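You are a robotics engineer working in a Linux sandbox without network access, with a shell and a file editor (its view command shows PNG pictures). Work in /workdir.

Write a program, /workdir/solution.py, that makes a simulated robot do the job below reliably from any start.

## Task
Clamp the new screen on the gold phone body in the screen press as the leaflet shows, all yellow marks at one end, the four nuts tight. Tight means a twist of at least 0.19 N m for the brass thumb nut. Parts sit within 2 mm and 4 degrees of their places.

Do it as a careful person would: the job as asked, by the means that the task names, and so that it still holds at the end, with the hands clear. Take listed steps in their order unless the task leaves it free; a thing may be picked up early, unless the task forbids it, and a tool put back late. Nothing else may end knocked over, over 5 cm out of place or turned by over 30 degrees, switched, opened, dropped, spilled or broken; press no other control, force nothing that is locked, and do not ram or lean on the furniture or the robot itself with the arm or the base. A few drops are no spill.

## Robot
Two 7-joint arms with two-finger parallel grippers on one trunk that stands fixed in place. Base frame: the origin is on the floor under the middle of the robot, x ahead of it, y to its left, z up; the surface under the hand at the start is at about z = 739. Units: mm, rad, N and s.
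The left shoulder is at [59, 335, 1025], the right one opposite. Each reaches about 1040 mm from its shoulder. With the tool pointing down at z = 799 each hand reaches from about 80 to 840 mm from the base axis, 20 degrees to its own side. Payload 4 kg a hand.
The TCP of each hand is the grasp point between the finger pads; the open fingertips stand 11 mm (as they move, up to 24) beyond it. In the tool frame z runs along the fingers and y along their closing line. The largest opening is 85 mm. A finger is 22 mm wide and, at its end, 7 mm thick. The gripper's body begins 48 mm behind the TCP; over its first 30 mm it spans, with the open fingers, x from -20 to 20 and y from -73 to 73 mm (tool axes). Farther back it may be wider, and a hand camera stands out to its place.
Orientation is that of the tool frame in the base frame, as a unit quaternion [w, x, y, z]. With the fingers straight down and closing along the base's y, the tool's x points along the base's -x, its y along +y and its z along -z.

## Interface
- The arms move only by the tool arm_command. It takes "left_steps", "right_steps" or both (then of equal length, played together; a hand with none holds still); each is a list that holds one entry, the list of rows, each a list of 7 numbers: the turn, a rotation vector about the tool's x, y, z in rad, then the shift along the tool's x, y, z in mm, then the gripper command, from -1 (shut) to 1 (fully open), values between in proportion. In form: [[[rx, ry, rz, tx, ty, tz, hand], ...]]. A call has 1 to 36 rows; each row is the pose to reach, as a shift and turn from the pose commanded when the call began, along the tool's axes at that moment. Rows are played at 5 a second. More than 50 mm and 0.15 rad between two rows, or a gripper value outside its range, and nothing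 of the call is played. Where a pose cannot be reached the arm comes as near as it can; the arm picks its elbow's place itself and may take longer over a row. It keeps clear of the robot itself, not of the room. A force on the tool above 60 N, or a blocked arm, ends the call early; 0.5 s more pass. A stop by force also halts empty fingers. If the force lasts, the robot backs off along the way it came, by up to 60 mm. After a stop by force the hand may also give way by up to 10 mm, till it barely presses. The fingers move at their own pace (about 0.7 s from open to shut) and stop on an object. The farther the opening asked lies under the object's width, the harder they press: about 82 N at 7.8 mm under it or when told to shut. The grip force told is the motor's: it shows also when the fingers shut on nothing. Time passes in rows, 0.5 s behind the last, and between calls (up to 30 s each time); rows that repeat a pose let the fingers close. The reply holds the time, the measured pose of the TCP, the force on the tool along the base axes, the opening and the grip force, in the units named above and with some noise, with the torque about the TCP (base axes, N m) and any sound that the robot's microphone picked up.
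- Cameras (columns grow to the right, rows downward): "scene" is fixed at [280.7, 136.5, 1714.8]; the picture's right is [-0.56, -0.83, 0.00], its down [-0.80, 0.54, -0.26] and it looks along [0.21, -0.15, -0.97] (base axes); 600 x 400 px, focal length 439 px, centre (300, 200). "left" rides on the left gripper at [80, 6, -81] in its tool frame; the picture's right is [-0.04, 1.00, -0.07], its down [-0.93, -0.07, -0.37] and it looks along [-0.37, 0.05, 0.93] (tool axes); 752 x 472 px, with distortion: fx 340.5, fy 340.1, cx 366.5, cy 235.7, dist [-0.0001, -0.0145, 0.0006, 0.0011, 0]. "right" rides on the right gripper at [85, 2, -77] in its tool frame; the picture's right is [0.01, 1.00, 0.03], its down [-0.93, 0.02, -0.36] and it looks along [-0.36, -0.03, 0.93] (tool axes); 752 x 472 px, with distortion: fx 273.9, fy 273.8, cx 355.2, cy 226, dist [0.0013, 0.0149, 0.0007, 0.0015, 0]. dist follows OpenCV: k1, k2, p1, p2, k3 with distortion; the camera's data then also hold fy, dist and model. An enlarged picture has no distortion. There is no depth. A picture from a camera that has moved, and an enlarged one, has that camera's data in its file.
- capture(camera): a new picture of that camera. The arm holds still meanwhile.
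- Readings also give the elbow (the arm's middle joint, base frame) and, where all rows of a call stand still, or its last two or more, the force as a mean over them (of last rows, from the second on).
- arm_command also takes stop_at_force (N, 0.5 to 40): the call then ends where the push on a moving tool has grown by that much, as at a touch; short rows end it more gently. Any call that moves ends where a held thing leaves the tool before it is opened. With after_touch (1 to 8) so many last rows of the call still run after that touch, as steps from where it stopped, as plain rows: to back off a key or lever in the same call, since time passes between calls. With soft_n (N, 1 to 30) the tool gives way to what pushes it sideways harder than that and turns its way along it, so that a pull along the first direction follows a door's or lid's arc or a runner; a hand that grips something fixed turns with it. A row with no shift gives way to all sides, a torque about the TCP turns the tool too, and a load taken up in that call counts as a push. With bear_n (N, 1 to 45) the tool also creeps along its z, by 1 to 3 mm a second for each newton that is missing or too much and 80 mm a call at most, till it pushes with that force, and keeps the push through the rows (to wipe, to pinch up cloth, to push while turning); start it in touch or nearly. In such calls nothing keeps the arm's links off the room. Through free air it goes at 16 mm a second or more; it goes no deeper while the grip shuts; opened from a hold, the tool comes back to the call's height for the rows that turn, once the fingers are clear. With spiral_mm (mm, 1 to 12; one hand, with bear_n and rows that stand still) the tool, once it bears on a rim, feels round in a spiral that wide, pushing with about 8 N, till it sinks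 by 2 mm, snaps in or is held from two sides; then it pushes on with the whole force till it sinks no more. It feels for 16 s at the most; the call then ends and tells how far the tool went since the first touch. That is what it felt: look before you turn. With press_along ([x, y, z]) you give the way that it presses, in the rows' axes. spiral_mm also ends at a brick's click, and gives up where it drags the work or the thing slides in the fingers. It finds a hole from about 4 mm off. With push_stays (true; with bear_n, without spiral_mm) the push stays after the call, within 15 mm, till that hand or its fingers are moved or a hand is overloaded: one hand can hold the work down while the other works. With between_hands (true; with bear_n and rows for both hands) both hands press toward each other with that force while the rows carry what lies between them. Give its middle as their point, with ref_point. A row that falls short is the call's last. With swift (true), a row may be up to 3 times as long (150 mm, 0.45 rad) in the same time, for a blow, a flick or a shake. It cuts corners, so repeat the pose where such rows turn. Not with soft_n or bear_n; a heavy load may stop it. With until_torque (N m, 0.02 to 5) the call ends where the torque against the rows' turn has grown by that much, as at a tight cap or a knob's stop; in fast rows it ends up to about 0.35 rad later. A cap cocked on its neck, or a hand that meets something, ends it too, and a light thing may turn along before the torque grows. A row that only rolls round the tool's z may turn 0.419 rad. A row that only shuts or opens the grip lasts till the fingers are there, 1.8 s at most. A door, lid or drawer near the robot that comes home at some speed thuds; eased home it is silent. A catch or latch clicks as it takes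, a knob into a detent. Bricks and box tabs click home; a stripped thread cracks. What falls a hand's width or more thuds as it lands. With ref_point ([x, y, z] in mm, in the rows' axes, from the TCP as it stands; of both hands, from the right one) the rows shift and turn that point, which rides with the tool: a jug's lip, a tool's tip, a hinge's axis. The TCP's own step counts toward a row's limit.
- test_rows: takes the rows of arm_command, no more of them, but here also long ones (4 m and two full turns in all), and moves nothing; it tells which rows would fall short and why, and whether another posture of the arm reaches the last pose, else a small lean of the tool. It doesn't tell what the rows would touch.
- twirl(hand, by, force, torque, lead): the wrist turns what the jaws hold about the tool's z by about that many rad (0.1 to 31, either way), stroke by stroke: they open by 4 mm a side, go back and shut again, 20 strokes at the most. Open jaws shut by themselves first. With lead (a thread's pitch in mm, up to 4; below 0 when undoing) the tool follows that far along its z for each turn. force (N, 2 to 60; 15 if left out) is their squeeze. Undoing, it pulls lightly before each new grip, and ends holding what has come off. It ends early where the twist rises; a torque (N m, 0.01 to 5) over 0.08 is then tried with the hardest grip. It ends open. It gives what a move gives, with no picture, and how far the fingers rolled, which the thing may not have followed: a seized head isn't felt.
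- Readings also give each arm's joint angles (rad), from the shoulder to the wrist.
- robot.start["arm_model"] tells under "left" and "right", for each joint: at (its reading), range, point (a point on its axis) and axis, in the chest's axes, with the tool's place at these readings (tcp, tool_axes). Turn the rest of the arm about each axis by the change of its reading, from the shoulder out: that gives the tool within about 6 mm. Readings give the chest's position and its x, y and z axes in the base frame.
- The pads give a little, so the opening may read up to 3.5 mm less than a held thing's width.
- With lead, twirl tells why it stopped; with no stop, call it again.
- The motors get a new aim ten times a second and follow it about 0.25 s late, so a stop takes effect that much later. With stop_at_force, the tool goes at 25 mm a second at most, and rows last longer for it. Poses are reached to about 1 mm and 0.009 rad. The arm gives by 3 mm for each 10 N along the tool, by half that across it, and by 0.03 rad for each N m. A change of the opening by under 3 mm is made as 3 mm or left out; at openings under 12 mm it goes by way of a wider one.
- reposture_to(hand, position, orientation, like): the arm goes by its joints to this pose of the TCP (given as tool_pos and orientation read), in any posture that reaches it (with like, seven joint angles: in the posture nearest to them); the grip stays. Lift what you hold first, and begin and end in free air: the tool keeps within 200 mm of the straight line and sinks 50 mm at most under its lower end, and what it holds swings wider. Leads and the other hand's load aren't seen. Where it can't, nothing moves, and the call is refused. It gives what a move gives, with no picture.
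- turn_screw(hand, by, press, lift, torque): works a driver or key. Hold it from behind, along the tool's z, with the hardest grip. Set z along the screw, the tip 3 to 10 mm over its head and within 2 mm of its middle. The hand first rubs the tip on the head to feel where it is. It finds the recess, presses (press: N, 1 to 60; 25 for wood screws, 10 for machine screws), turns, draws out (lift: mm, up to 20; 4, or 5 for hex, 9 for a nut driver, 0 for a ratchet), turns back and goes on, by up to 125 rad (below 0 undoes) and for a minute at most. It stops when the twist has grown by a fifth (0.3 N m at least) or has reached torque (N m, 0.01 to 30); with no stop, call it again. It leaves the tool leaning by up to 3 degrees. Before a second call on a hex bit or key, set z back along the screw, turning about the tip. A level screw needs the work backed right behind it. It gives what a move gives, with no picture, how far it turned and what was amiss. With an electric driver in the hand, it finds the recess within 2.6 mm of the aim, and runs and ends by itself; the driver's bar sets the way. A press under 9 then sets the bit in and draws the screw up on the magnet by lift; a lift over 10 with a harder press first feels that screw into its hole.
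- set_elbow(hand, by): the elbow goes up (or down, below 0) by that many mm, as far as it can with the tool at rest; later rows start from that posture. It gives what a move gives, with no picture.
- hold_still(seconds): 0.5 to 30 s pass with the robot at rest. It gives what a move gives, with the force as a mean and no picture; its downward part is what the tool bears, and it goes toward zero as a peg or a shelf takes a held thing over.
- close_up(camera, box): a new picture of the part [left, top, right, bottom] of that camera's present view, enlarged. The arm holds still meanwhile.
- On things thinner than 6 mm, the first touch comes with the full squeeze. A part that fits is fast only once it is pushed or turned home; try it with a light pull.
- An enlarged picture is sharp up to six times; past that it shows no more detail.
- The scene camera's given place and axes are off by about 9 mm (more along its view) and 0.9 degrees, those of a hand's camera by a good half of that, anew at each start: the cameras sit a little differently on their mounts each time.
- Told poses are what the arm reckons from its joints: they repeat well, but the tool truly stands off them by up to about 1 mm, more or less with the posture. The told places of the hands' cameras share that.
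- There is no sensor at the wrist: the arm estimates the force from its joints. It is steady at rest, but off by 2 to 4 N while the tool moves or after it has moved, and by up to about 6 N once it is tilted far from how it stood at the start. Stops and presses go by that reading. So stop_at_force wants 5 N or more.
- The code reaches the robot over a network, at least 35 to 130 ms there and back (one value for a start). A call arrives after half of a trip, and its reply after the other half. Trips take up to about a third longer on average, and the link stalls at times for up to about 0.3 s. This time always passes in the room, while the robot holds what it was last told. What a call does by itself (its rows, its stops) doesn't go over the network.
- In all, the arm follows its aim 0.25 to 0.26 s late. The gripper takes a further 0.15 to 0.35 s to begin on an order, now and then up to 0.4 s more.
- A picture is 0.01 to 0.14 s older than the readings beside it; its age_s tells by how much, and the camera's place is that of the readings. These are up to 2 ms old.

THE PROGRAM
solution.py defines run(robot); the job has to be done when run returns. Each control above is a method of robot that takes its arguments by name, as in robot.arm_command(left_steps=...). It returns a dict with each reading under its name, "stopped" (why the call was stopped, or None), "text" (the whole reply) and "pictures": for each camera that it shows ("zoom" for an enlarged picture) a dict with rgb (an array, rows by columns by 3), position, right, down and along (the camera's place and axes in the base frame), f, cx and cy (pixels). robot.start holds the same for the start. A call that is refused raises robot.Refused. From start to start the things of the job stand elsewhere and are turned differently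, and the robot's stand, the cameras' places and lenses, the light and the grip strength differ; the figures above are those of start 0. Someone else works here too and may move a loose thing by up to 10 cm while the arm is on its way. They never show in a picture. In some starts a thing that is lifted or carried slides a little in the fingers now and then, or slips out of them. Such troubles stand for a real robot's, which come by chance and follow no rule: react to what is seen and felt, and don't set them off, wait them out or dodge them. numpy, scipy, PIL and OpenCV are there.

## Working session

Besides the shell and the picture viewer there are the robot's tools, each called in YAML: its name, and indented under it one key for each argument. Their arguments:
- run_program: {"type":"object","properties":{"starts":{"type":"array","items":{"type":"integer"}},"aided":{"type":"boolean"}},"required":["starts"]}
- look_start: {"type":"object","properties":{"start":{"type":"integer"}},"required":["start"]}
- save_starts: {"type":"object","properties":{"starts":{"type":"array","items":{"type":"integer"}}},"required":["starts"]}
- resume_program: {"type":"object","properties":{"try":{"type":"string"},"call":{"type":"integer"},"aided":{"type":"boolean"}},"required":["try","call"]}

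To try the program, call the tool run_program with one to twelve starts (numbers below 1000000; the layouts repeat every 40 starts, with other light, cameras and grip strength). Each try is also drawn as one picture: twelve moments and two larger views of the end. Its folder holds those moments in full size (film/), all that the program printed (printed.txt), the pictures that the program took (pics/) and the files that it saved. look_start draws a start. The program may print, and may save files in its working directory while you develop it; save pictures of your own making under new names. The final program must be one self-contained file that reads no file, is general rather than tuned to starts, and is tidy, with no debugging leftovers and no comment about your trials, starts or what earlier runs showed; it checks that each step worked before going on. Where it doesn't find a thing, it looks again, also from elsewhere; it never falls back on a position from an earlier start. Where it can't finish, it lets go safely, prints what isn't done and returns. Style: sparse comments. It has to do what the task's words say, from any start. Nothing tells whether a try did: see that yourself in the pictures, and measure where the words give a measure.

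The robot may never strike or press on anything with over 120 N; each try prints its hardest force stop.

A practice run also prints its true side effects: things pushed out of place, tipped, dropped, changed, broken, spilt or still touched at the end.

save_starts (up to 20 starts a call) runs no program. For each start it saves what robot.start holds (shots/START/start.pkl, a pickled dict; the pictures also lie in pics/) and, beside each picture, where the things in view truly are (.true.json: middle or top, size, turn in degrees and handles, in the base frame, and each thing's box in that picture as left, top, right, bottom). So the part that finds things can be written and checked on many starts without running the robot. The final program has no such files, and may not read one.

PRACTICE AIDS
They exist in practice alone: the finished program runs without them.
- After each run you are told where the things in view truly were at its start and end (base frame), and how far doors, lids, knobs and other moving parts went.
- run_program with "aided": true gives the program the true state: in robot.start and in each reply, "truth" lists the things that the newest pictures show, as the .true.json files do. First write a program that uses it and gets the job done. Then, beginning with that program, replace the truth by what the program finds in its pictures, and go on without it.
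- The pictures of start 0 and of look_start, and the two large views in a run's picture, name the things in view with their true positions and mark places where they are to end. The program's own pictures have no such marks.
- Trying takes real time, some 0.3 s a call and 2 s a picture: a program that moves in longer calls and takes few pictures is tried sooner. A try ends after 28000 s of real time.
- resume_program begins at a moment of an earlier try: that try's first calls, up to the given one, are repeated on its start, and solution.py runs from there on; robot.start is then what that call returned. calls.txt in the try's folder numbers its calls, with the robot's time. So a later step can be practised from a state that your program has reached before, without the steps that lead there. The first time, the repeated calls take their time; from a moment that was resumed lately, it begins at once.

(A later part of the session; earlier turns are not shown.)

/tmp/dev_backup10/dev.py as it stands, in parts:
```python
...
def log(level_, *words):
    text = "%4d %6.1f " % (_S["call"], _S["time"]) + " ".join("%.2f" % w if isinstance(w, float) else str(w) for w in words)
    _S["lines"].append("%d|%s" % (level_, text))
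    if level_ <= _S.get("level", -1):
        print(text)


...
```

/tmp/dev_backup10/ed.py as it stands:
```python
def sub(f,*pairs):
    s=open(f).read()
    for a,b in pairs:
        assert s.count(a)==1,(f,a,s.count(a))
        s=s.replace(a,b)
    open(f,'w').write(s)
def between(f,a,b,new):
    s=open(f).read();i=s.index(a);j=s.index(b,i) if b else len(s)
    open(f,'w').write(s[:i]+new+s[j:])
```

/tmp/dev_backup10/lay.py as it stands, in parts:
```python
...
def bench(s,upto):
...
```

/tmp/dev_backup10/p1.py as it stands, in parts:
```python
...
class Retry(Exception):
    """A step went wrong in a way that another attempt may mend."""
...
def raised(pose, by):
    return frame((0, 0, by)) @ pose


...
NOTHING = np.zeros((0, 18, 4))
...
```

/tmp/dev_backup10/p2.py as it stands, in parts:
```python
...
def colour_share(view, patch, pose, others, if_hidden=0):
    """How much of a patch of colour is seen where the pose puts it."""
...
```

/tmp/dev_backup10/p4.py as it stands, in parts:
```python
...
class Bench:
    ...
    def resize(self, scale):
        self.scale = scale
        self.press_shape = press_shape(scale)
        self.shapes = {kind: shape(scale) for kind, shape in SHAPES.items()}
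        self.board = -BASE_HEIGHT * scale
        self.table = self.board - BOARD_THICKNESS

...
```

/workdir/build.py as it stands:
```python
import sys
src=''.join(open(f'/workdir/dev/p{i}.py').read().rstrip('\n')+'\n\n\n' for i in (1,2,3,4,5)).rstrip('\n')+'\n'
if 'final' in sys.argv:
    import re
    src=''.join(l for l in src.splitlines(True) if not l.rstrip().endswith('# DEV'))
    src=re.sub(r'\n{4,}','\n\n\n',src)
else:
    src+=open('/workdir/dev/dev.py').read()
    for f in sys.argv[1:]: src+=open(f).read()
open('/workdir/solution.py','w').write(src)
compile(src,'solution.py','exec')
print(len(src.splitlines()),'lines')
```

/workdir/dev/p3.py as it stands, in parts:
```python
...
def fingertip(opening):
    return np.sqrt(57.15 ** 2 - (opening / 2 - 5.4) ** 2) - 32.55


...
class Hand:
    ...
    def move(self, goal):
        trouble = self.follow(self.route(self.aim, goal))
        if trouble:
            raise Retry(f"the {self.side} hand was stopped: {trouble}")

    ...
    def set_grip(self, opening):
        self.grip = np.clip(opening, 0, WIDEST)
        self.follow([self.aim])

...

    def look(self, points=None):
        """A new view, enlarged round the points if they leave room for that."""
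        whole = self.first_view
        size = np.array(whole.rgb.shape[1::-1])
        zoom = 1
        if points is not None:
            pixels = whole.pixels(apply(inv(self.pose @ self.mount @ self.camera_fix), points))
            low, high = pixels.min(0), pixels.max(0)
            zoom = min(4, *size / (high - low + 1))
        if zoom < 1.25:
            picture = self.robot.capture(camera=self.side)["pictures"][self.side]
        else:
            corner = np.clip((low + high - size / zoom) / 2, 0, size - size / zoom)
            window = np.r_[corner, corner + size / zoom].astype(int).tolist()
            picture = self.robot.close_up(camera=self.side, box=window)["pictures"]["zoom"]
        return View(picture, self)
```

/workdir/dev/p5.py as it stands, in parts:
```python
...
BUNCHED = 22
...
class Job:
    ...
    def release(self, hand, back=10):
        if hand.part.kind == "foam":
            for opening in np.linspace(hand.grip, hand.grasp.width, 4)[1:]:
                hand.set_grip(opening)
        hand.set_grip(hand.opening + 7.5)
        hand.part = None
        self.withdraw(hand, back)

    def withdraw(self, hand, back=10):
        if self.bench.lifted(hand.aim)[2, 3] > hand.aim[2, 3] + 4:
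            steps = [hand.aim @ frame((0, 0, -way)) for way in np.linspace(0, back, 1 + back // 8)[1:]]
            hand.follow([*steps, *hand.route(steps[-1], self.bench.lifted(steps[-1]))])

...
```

```bash
cd /workdir && python -c "
from PIL import Image
import glob
fs=sorted(glob.glob('runs/043_start250008/pics/*zoom*.png'))
m=Image.new('RGB',(400*3,320*2))
for i,f in enumerate(fs[:6]): m.paste(Image.open(f).resize((400,320)),(400*(i%3),320*(i//3)))
m.save('/tmp/m.png')"; sed -n 1,75p dev/p2.py; cat dev/rp.py | head -70
```

```text
# ------------------------------------------------------------------ vision

def camera_pose(picture):
    pose = frame(picture["position"])
    u, _, vt = np.linalg.svd(np.c_[picture["right"], picture["down"], picture["along"]])
    pose[:3, :3] = u @ vt
    return pose


class View:
    """An undistorted picture from a hand's camera."""

    def __init__(self, picture, hand):
        rgb = np.ascontiguousarray(picture["rgb"], np.uint8)
        self.focal = picture["f"]
        self.centre = np.array([picture["cx"], picture["cy"]]) - 0.5
        if "dist" in picture:
            ideal = np.array([[self.focal, 0, self.centre[0]], [0, self.focal, self.centre[1]], [0, 0, 1]])
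            lens = ideal.copy()
            lens[1, 1] = picture["fy"]
            rgb = cv2.undistort(rgb, lens, np.array(picture["dist"], float), None, ideal)
        self.rgb = cv2.GaussianBlur(rgb.astype(np.float32), (0, 0), 0.7)
        self.grain = max(0.4, np.median(norm(self.rgb[::4, 2::4] - self.rgb[::4, :-2:4])) / 2)
        self.told = camera_pose(picture)
        self.hand = hand
        self.fingers = hand.solids()

    @property
    def pose(self):
        return self.told @ self.hand.camera_fix

    def pixels(self, points):
        """Pixels of points given in the camera's frame."""
        return points[..., :2] / np.maximum(points[..., 2:], 1) * self.focal + self.centre

    def shows(self, pixels, margin=4):
        size = np.array(self.rgb.shape[1::-1])
        return np.minimum(pixels, size - 1 - pixels).min(-1) > margin

    def colours(self, pixels):
        return cv2.remap(self.rgb, pixels.astype(np.float32), None, cv2.INTER_LINEAR,
                         borderMode=cv2.BORDER_REPLICATE)


def match_edges(view, shape, pose, reach, others):
    """Rows of a model point, the plane of sight of the edge found near it, weight and pixel size."""
    camera = view.pose
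    to_camera = inv(camera) @ pose
    edges = shape.seen_from(inv(to_camera)[:3, 3])
    hidden = blocked(np.r_[view.fingers, others], apply(pose, edges[:, :3]), camera[:3, 3], -0.4)
    edges = edges[~hidden & view.shows(view.pixels(apply(to_camera, edges[:, :3])), 8)]
    if len(edges) < 8:
        return np.zeros((0, 9))
    points, cues = apply(to_camera, edges[:, :3]), edges[:, 6:]
    across = unit(np.cross(edges[:, 3:6] @ to_camera[:3, :3].T, points)[:, :2])
    along = np.c_[-across[:, 1], across[:, 0]]
    pixels, pixel_size = view.pixels(points), points[:, 2] / view.focal
    span = np.maximum((reach + shape.give) / pixel_size, 2)
    count = int(np.clip(span.max() / 0.7, 6, 40))
    steps = np.arange(-count - 2, count + 3) / count
    track = pixels[:, None] + across[:, None] * np.outer(span, steps)[..., None]
    spread = np.maximum(1, span / 8)[:, None, None] * along[:, None]
    profile = np.mean([view.colours(track + k * spread) for k in range(-2, 3)], axis=0)
    coarse = reach > 1.6
    if coarse:
        profile = gaussian_filter1d(profile, count / 14, axis=1)
    slope = (profile[:, 2:] - profile[:, :-2]) * (count / span / 2)[:, None, None]
    contrast = norm(slope)
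    relative = slope / (profile[:, 1:-1] + 10)
    agreement = (relative * cues[:, None]).sum(-1)
    cued = cues.any(1)[:, None]
    if coarse:
        strength = np.where(cued, np.maximum(agreement, 0), norm(relative))
    else:
        strength = contrast
import pickle,glob,os,numpy as np
from PIL import Image
def load(run):
    d='/workdir/runs/'+run.rstrip('/') if run.endswith('/') else sorted(glob.glob(f'/workdir/runs/{run}*'))[0]
    R=pickle.load(open(d+'/replies.pkl','rb'))
    files=sorted([f for f in glob.glob(d+'/pics/*.png') if not os.path.basename(f).startswith('000_')],key=lambda f:int(os.path.basename(f).split('_')[0]))
    shots=[i for i,r in enumerate(R) if i and r[2]['pictures']]
    return d,R,dict(zip(shots,files[-len(shots):]))
def picture(run,call):
    d,R,F=load(run);p=dict(list(R[call][2]['pictures'].values())[0]);p['rgb']=np.array(Image.open(F[call]).convert('RGB'));return p
if __name__=='__main__':
    import sys
    sys.path.insert(0,'/workdir/dev')
    from show import mont
    d,R,F=load(sys.argv[1]);cs=[int(a) for a in sys.argv[3:]]
    mont([np.array(Image.open(F[c]).convert('RGB')) for c in cs],int(sys.argv[2]),'/tmp/m.png',sc=min(1,2/int(sys.argv[2])))

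class Done(BaseException): pass
class Replay:
    class Refused(Exception): pass
    def __init__(s,run,upto=10**9):
        s.d,s.R,s.F=load(run);s.i=0;s.upto=min(upto,len(s.R)-1)
        s.start=s.R[0][2]
        for c,p in s.start['pictures'].items(): p['rgb']=np.array(Image.open(f'{s.d}/pics/000_{c}.png').convert('RGB'))
    def __getattr__(s,name):
        def call(**k):
            s.i+=1
            if s.i>s.upto: raise Done
            n,_,d=s.R[s.i]
            if n!=name: print('replay diverges at',s.i,n,name);raise Done
            for p in d['pictures'].values(): p['rgb']=np.array(Image.open(s.F[s.i]).convert('RGB'))
            return d
        return call
def replay(run,upto=10**9,src=None,level=-2):
    r=Replay(run,upto);G={'__name__':'sol'}
    exec(open(src or r.d+'/solution.py').read(),G);G['_S']['level']=level
    fits=[];f0=G['fit_pose']
    def fp(views,shape,guess,slack,*a,**k):
        o=f0(views,shape,guess,slack,*a,**k);fits.append(dict(call=r.i,views=views,shape=shape,guess=guess,slack=slack,rest=a,out=o,truth=G['_S']['truth']));return o
    G['fit_pose']=fp
    job=G['Job'](G['_Recorder'](r))
    try: job.work()
    except Done: pass
    except G['GiveUp'] as e: print('giveup',e)
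    G['fit_pose']=f0
    return G,job,fits
def overlay(G,view,shape,pose,others=None,up=1,crop=False):
    import cv2
    im=cv2.resize(np.clip(view.rgb*1.2,0,255).astype(np.uint8),None,fx=up,fy=up)
    M=G['inv'](view.pose)@pose;e=shape.seen_from(G['inv'](M)[:3,3])
    hid=G['blocked'](np.r_[view.fingers,G['NOTHING'] if others is None else others],G['apply'](pose,e[:,:3]),view.pose[:3,3],-0.4)
    px=(view.pixels(G['apply'](M,e[~hid,:3]))+.5)*up-.5
    for p in px: cv2.circle(im,tuple(int(v) for v in np.round(p*8)),10,(255,0,255),-1,cv2.LINE_AA,3)
    if crop and len(px):
        a=np.maximum(px.min(0)-30,0).astype(int);b=(px.max(0)+30).astype(int);im=im[a[1]:b[1],a[0]:b[0]]
    return im
```

View /tmp/m.png

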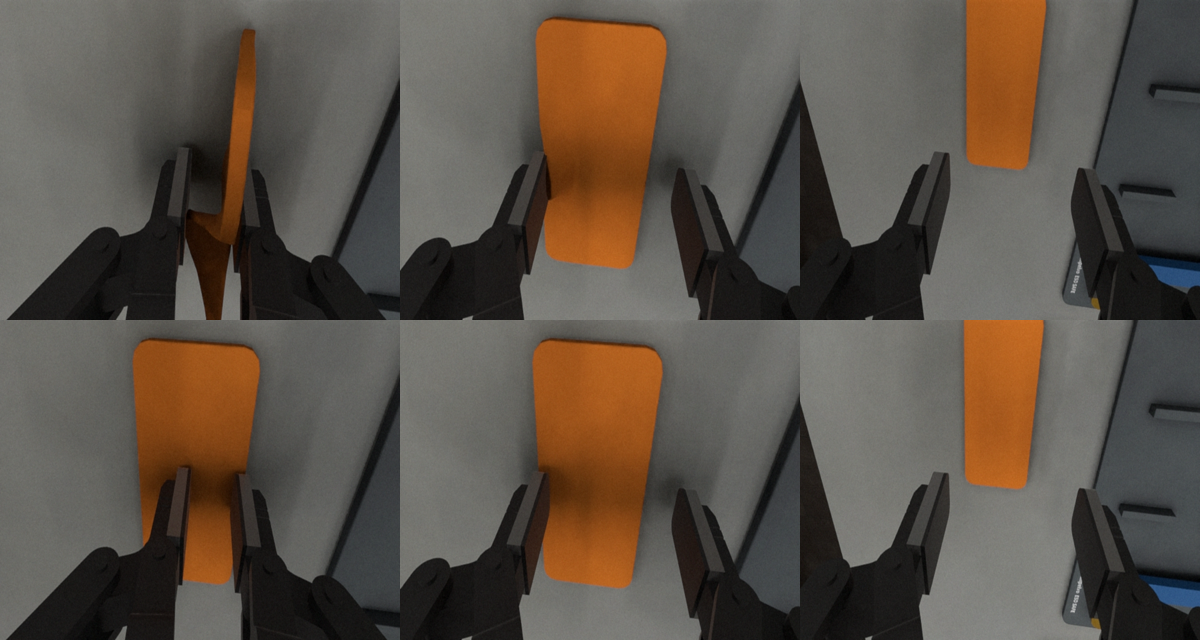

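```bash
cd /workdir && cp -r dev /tmp/dev_backup11 && python - <<'EOF'
import sys; sys.path.insert(0,'dev')
from ed import sub
sub('dev/p5.py',('''        if hand.part.kind == "foam":
            for opening in np.linspace(hand.grip, hand.grasp.width, 4)[1:]:
                hand.set_grip(opening)
        hand.set_grip(hand.opening + 7.5)
        hand.part = None
        self.withdraw(hand, back)
''','''        """Lets go and lifts the hand; foam that clings to a finger comes free when it is squeezed anew."""
        is_foam = hand.part.kind == "foam"
        if is_foam:
            for opening in np.linspace(BUNCHED * self.bench.scale, hand.grasp.width, 4):
                hand.set_grip(opening)
        hand.set_grip(hand.opening + 7.5)
        part, hand.part = hand.part, None
        self.withdraw(hand, back)
        if is_foam and hand.share_at_fingertips("orange") > 0.25:
            hand.part = part
            raise Retry("it clings to a finger")
'''))
sub('dev/p3.py',('''    def look(self, points=None):
''','''    def share_at_fingertips(self, colour):
        y, z = self.opening / 2 + 4, fingertip(self.opening)
        points = list(itertools.product((16, 24, 32), (-y, y), [z]))
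        log(1, "at fingertips", colour_share(self.look(), (colour, points), self.pose, NOTHING))  # DEV
        return colour_share(self.look(), (colour, points), self.pose, NOTHING)

    def look(self, points=None):
'''))
EOF
cat > /tmp/foam.py <<'EOF'

def _run(robot):
    robot.start["pictures"]={c:robot.capture(camera=c)["pictures"][c] for c in("left","right")}
    robot.start.setdefault("arm_model", {s:dict(point=[[0,0,0],[59,335*k,0]]) for s,k in (("left",1),("right",-1))})
    hand = Hand(robot, "right")
    print(hand.share_at_fingertips("orange"))
    hand.move(raised(hand.aim,-75))
    for o in (21,33,45,56,62): hand.set_grip(o)
    hand.move(raised(hand.aim,45))
    print(hand.share_at_fingertips("orange"))
    hand.move(raised(hand.aim,30))
    print(hand.share_at_fingertips("orange"))
EOF
python build.py /tmp/foam.py
```

```text
1803 lines
```

resume_program:
  try: "038_start250008"
  call: 147

```text
start 250008: the program ran to its end; ended at 278 s after 16 calls; force stops 0; side effects: none; picture: runs/044_start250008/film.png
truly, at the start (base frame, mm): green mould end middle [765.0, -5.0, 752.0], turned 177.0 degrees; blue clamp bar middle [697.0, 227.0, 752.0], turned -92.0 degrees; green mould end middle [769.0, -103.0, 752.0], turned 171.0 degrees; blue clamp bar middle [681.0, -346.0, 752.0], turned -92.0 degrees; gold phone body middle [635.0, 125.0, 752.0], turned -83.0 degrees; new white screen middle [746.0, 120.0, 750.0], turned 92.0 degrees; orange foam pad middle [644.0, -243.0, 748.0], turned -92.0 degrees; black pressure plate middle [733.0, -245.0, 752.0], turned -92.0 degrees; brass thumb nut middle [674.0, 288.0, 747.0], turned 135.0 degrees; brass thumb nut middle [719.0, 273.0, 747.0], turned 168.0 degrees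; brass thumb nut middle [630.0, -388.0, 747.0], turned 9.0 degrees; brass thumb nut middle [719.0, -416.0, 747.0], turned 163.0 degrees; screen press middle [674.0, -59.0, 768.0], turned -92.0 degrees; grey job board middle [704.0, -60.0, 742.0], turned -92.0 degrees
truly, at the end (base frame, mm): green mould end middle [676.0, -1.0, 765.0], turned 88.0 degrees; green mould end middle [673.0, -117.0, 765.0], turned -92.0 degrees; blue clamp bar middle [681.0, -346.0, 752.0], turned -92.0 degrees; new white screen middle [675.0, -59.0, 767.0], turned -92.0 degrees; orange foam pad middle [505.0, -214.0, 737.0], turned -92.0 degrees; black pressure plate middle [733.0, -245.0, 752.0], turned -92.0 degrees; brass thumb nut middle [674.0, 288.0, 747.0], turned 135.0 degrees; brass thumb nut middle [630.0, -388.0, 747.0], turned 9.0 degrees; brass thumb nut middle [719.0, -416.0, 747.0], turned 163.0 degrees; screen press middle [674.0, -59.0, 768.0], turned -92.0 degrees; grey job board middle [704.0, -60.0, 742.0], turned -92.0 degrees; blue contact plate middle [611.0, -521.0, 751.0], turned -95.0 degrees; green radio board middle [693.0, -527.0, 751.0], turned -95.0 degrees
0.5
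0.0
0.0
  16  277.3 end: real 16 cpu 0 retries 0
```

```bash
cd /workdir && python build.py final && grep -nE "_S\b|\blog\(|truth|DEV" solution.py; awk 'length>112' solution.py; python -m pyflakes solution.py 2>/dev/null; python -c "import solution" && cp solution.py /tmp/final_045.py && rm -rf /tmp/dev_backup12 && cp -r dev /tmp/dev_backup12
```

```text
1694 lines
405:        foreign = ramp(norm(np.log((profile + 10) / (inner + 10))), 0.2, 0.5)
466:    return np.log(rgb + 6) @ np.array([[1, 0, 1 / 3], [-1, 1, 1 / 3], [0, -1, 1 / 3]])
512:        maps = {**colour_maps(rgb, view.hand.white), **self.edge_maps(np.log(rgb + 6))}
```

run_program:
  starts: [250008,280016]

```text
start 250008: the program ran to its end; ended at 915 s after 404 calls; force stops 0; side effects: none; picture: runs/045_start250008/film.png
truly, at the start (base frame, mm): green mould end middle [765.0, -5.0, 752.0], turned 177.0 degrees; blue clamp bar middle [697.0, 227.0, 752.0], turned -92.0 degrees; green mould end middle [769.0, -103.0, 752.0], turned 171.0 degrees; blue clamp bar middle [681.0, -346.0, 752.0], turned -92.0 degrees; gold phone body middle [635.0, 125.0, 752.0], turned -83.0 degrees; new white screen middle [746.0, 120.0, 750.0], turned 92.0 degrees; orange foam pad middle [644.0, -243.0, 748.0], turned -92.0 degrees; black pressure plate middle [733.0, -245.0, 752.0], turned -92.0 degrees; brass thumb nut middle [674.0, 288.0, 747.0], turned 135.0 degrees; brass thumb nut middle [719.0, 273.0, 747.0], turned 168.0 degrees; brass thumb nut middle [630.0, -388.0, 747.0], turned 9.0 degrees; brass thumb nut middle [719.0, -416.0, 747.0], turned 163.0 degrees; screen press middle [674.0, -59.0, 768.0], turned -92.0 degrees; grey job board middle [704.0, -60.0, 742.0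], turned -92.0 degrees
truly, at the end (base frame, mm): green mould end middle [676.0, 0.0, 765.0], turned 88.0 degrees; blue clamp bar middle [673.0, -89.0, 785.0], turned -92.0 degrees; green mould end middle [673.0, -116.0, 765.0], turned -92.0 degrees; blue clamp bar middle [675.0, -27.0, 785.0], turned -92.0 degrees; gold phone body middle [674.0, -58.0, 762.0], turned -92.0 degrees; new white screen middle [675.0, -58.0, 767.0], turned -92.0 degrees; black pressure plate middle [674.0, -57.0, 777.0], turned -92.0 degrees; brass thumb nut middle [629.0, -27.0, 796.0], turned 76.0 degrees; brass thumb nut middle [721.0, -29.0, 796.0], turned 122.0 degrees; brass thumb nut middle [719.0, -90.0, 796.0], turned 88.0 degrees; brass thumb nut middle [627.0, -88.0, 796.0], turned -150.0 degrees; blue contact plate middle [611.0, -521.0, 751.0], turned -95.0 degrees; green radio board middle [693.0, -527.0, 751.0], turned -95.0 degrees; test fixture middle [621.0, -660.0, 761.0], turned -95.0 degrees; beige job board middle [646.0, -662.0, 743.0], turned -95.0 degrees

start 280016: the program ran to its end; ended at 783 s after 365 calls; force stops 0; side effects: none; picture: runs/045_start280016/film.png
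truly, at the start (base frame, mm): green mould end middle [767.0, 64.0, 748.0], turned 168.0 degrees; blue clamp bar middle [665.0, 274.0, 748.0], turned -83.0 degrees; green mould end middle [753.0, -41.0, 748.0], turned 178.0 degrees; blue clamp bar middle [660.0, -277.0, 748.0], turned 76.0 degrees; gold phone body middle [641.0, 165.0, 748.0], turned 81.0 degrees; new white screen middle [722.0, 177.0, 746.0], turned -91.0 degrees; orange foam pad middle [633.0, -182.0, 745.0], turned -91.0 degrees; black pressure plate middle [706.0, -182.0, 748.0], turned 82.0 degrees; brass thumb nut middle [663.0, 336.0, 744.0], turned 178.0 degrees; brass thumb nut middle [729.0, 318.0, 744.0], turned -11.0 degrees; brass thumb nut middle [623.0, -324.0, 744.0], turned 86.0 degrees; brass thumb nut middle [704.0, -350.0, 744.0], turned -90.0 degrees; blue contact plate middle [587.0, -463.0, 746.0], turned -90.0 degrees; screen press middle [660.0, -2.0, 764.0], turned -91.0 degrees; green radio board middle [661.0, -463.0, 746.0], turned -90.0 degrees; grey job board middle [688.0, -2.0, 738.0], turned -91.0 degrees
truly, at the end (base frame, mm): green mould end middle [661.0, 57.0, 761.0], turned 89.0 degrees; blue clamp bar middle [661.0, 29.0, 781.0], turned -92.0 degrees; green mould end middle [658.0, -59.0, 761.0], turned -92.0 degrees; blue clamp bar middle [659.0, -31.0, 781.0], turned 88.0 degrees; gold phone body middle [660.0, -2.0, 758.0], turned -91.0 degrees; new white screen middle [660.0, -1.0, 763.0], turned -91.0 degrees; orange foam pad middle [659.0, -1.0, 767.0], turned -91.0 degrees; black pressure plate middle [660.0, -1.0, 773.0], turned 88.0 degrees; brass thumb nut middle [706.0, 28.0, 791.0], turned -89.0 degrees; brass thumb nut middle [615.0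, 30.0, 791.0], turned 41.0 degrees; brass thumb nut middle [704.0, -33.0, 791.0], turned -72.0 degrees; brass thumb nut middle [613.0, -30.0, 791.0], turned 67.0 degrees; blue contact plate middle [587.0, -463.0, 746.0], turned -90.0 degrees; green radio board middle [661.0, -463.0, 746.0], turned -90.0 degrees; test fixture middle [606.0, -588.0, 755.0], turned -90.0 degrees; beige job board middle [629.0, -588.0, 739.0], turned -90.0 degrees
```

```bash
cd /workdir && tail -n 5 runs/045*/printed.txt
```

```text
==> runs/045_start250008/printed.txt <==

==> runs/045_start280016/printed.txt <==
```

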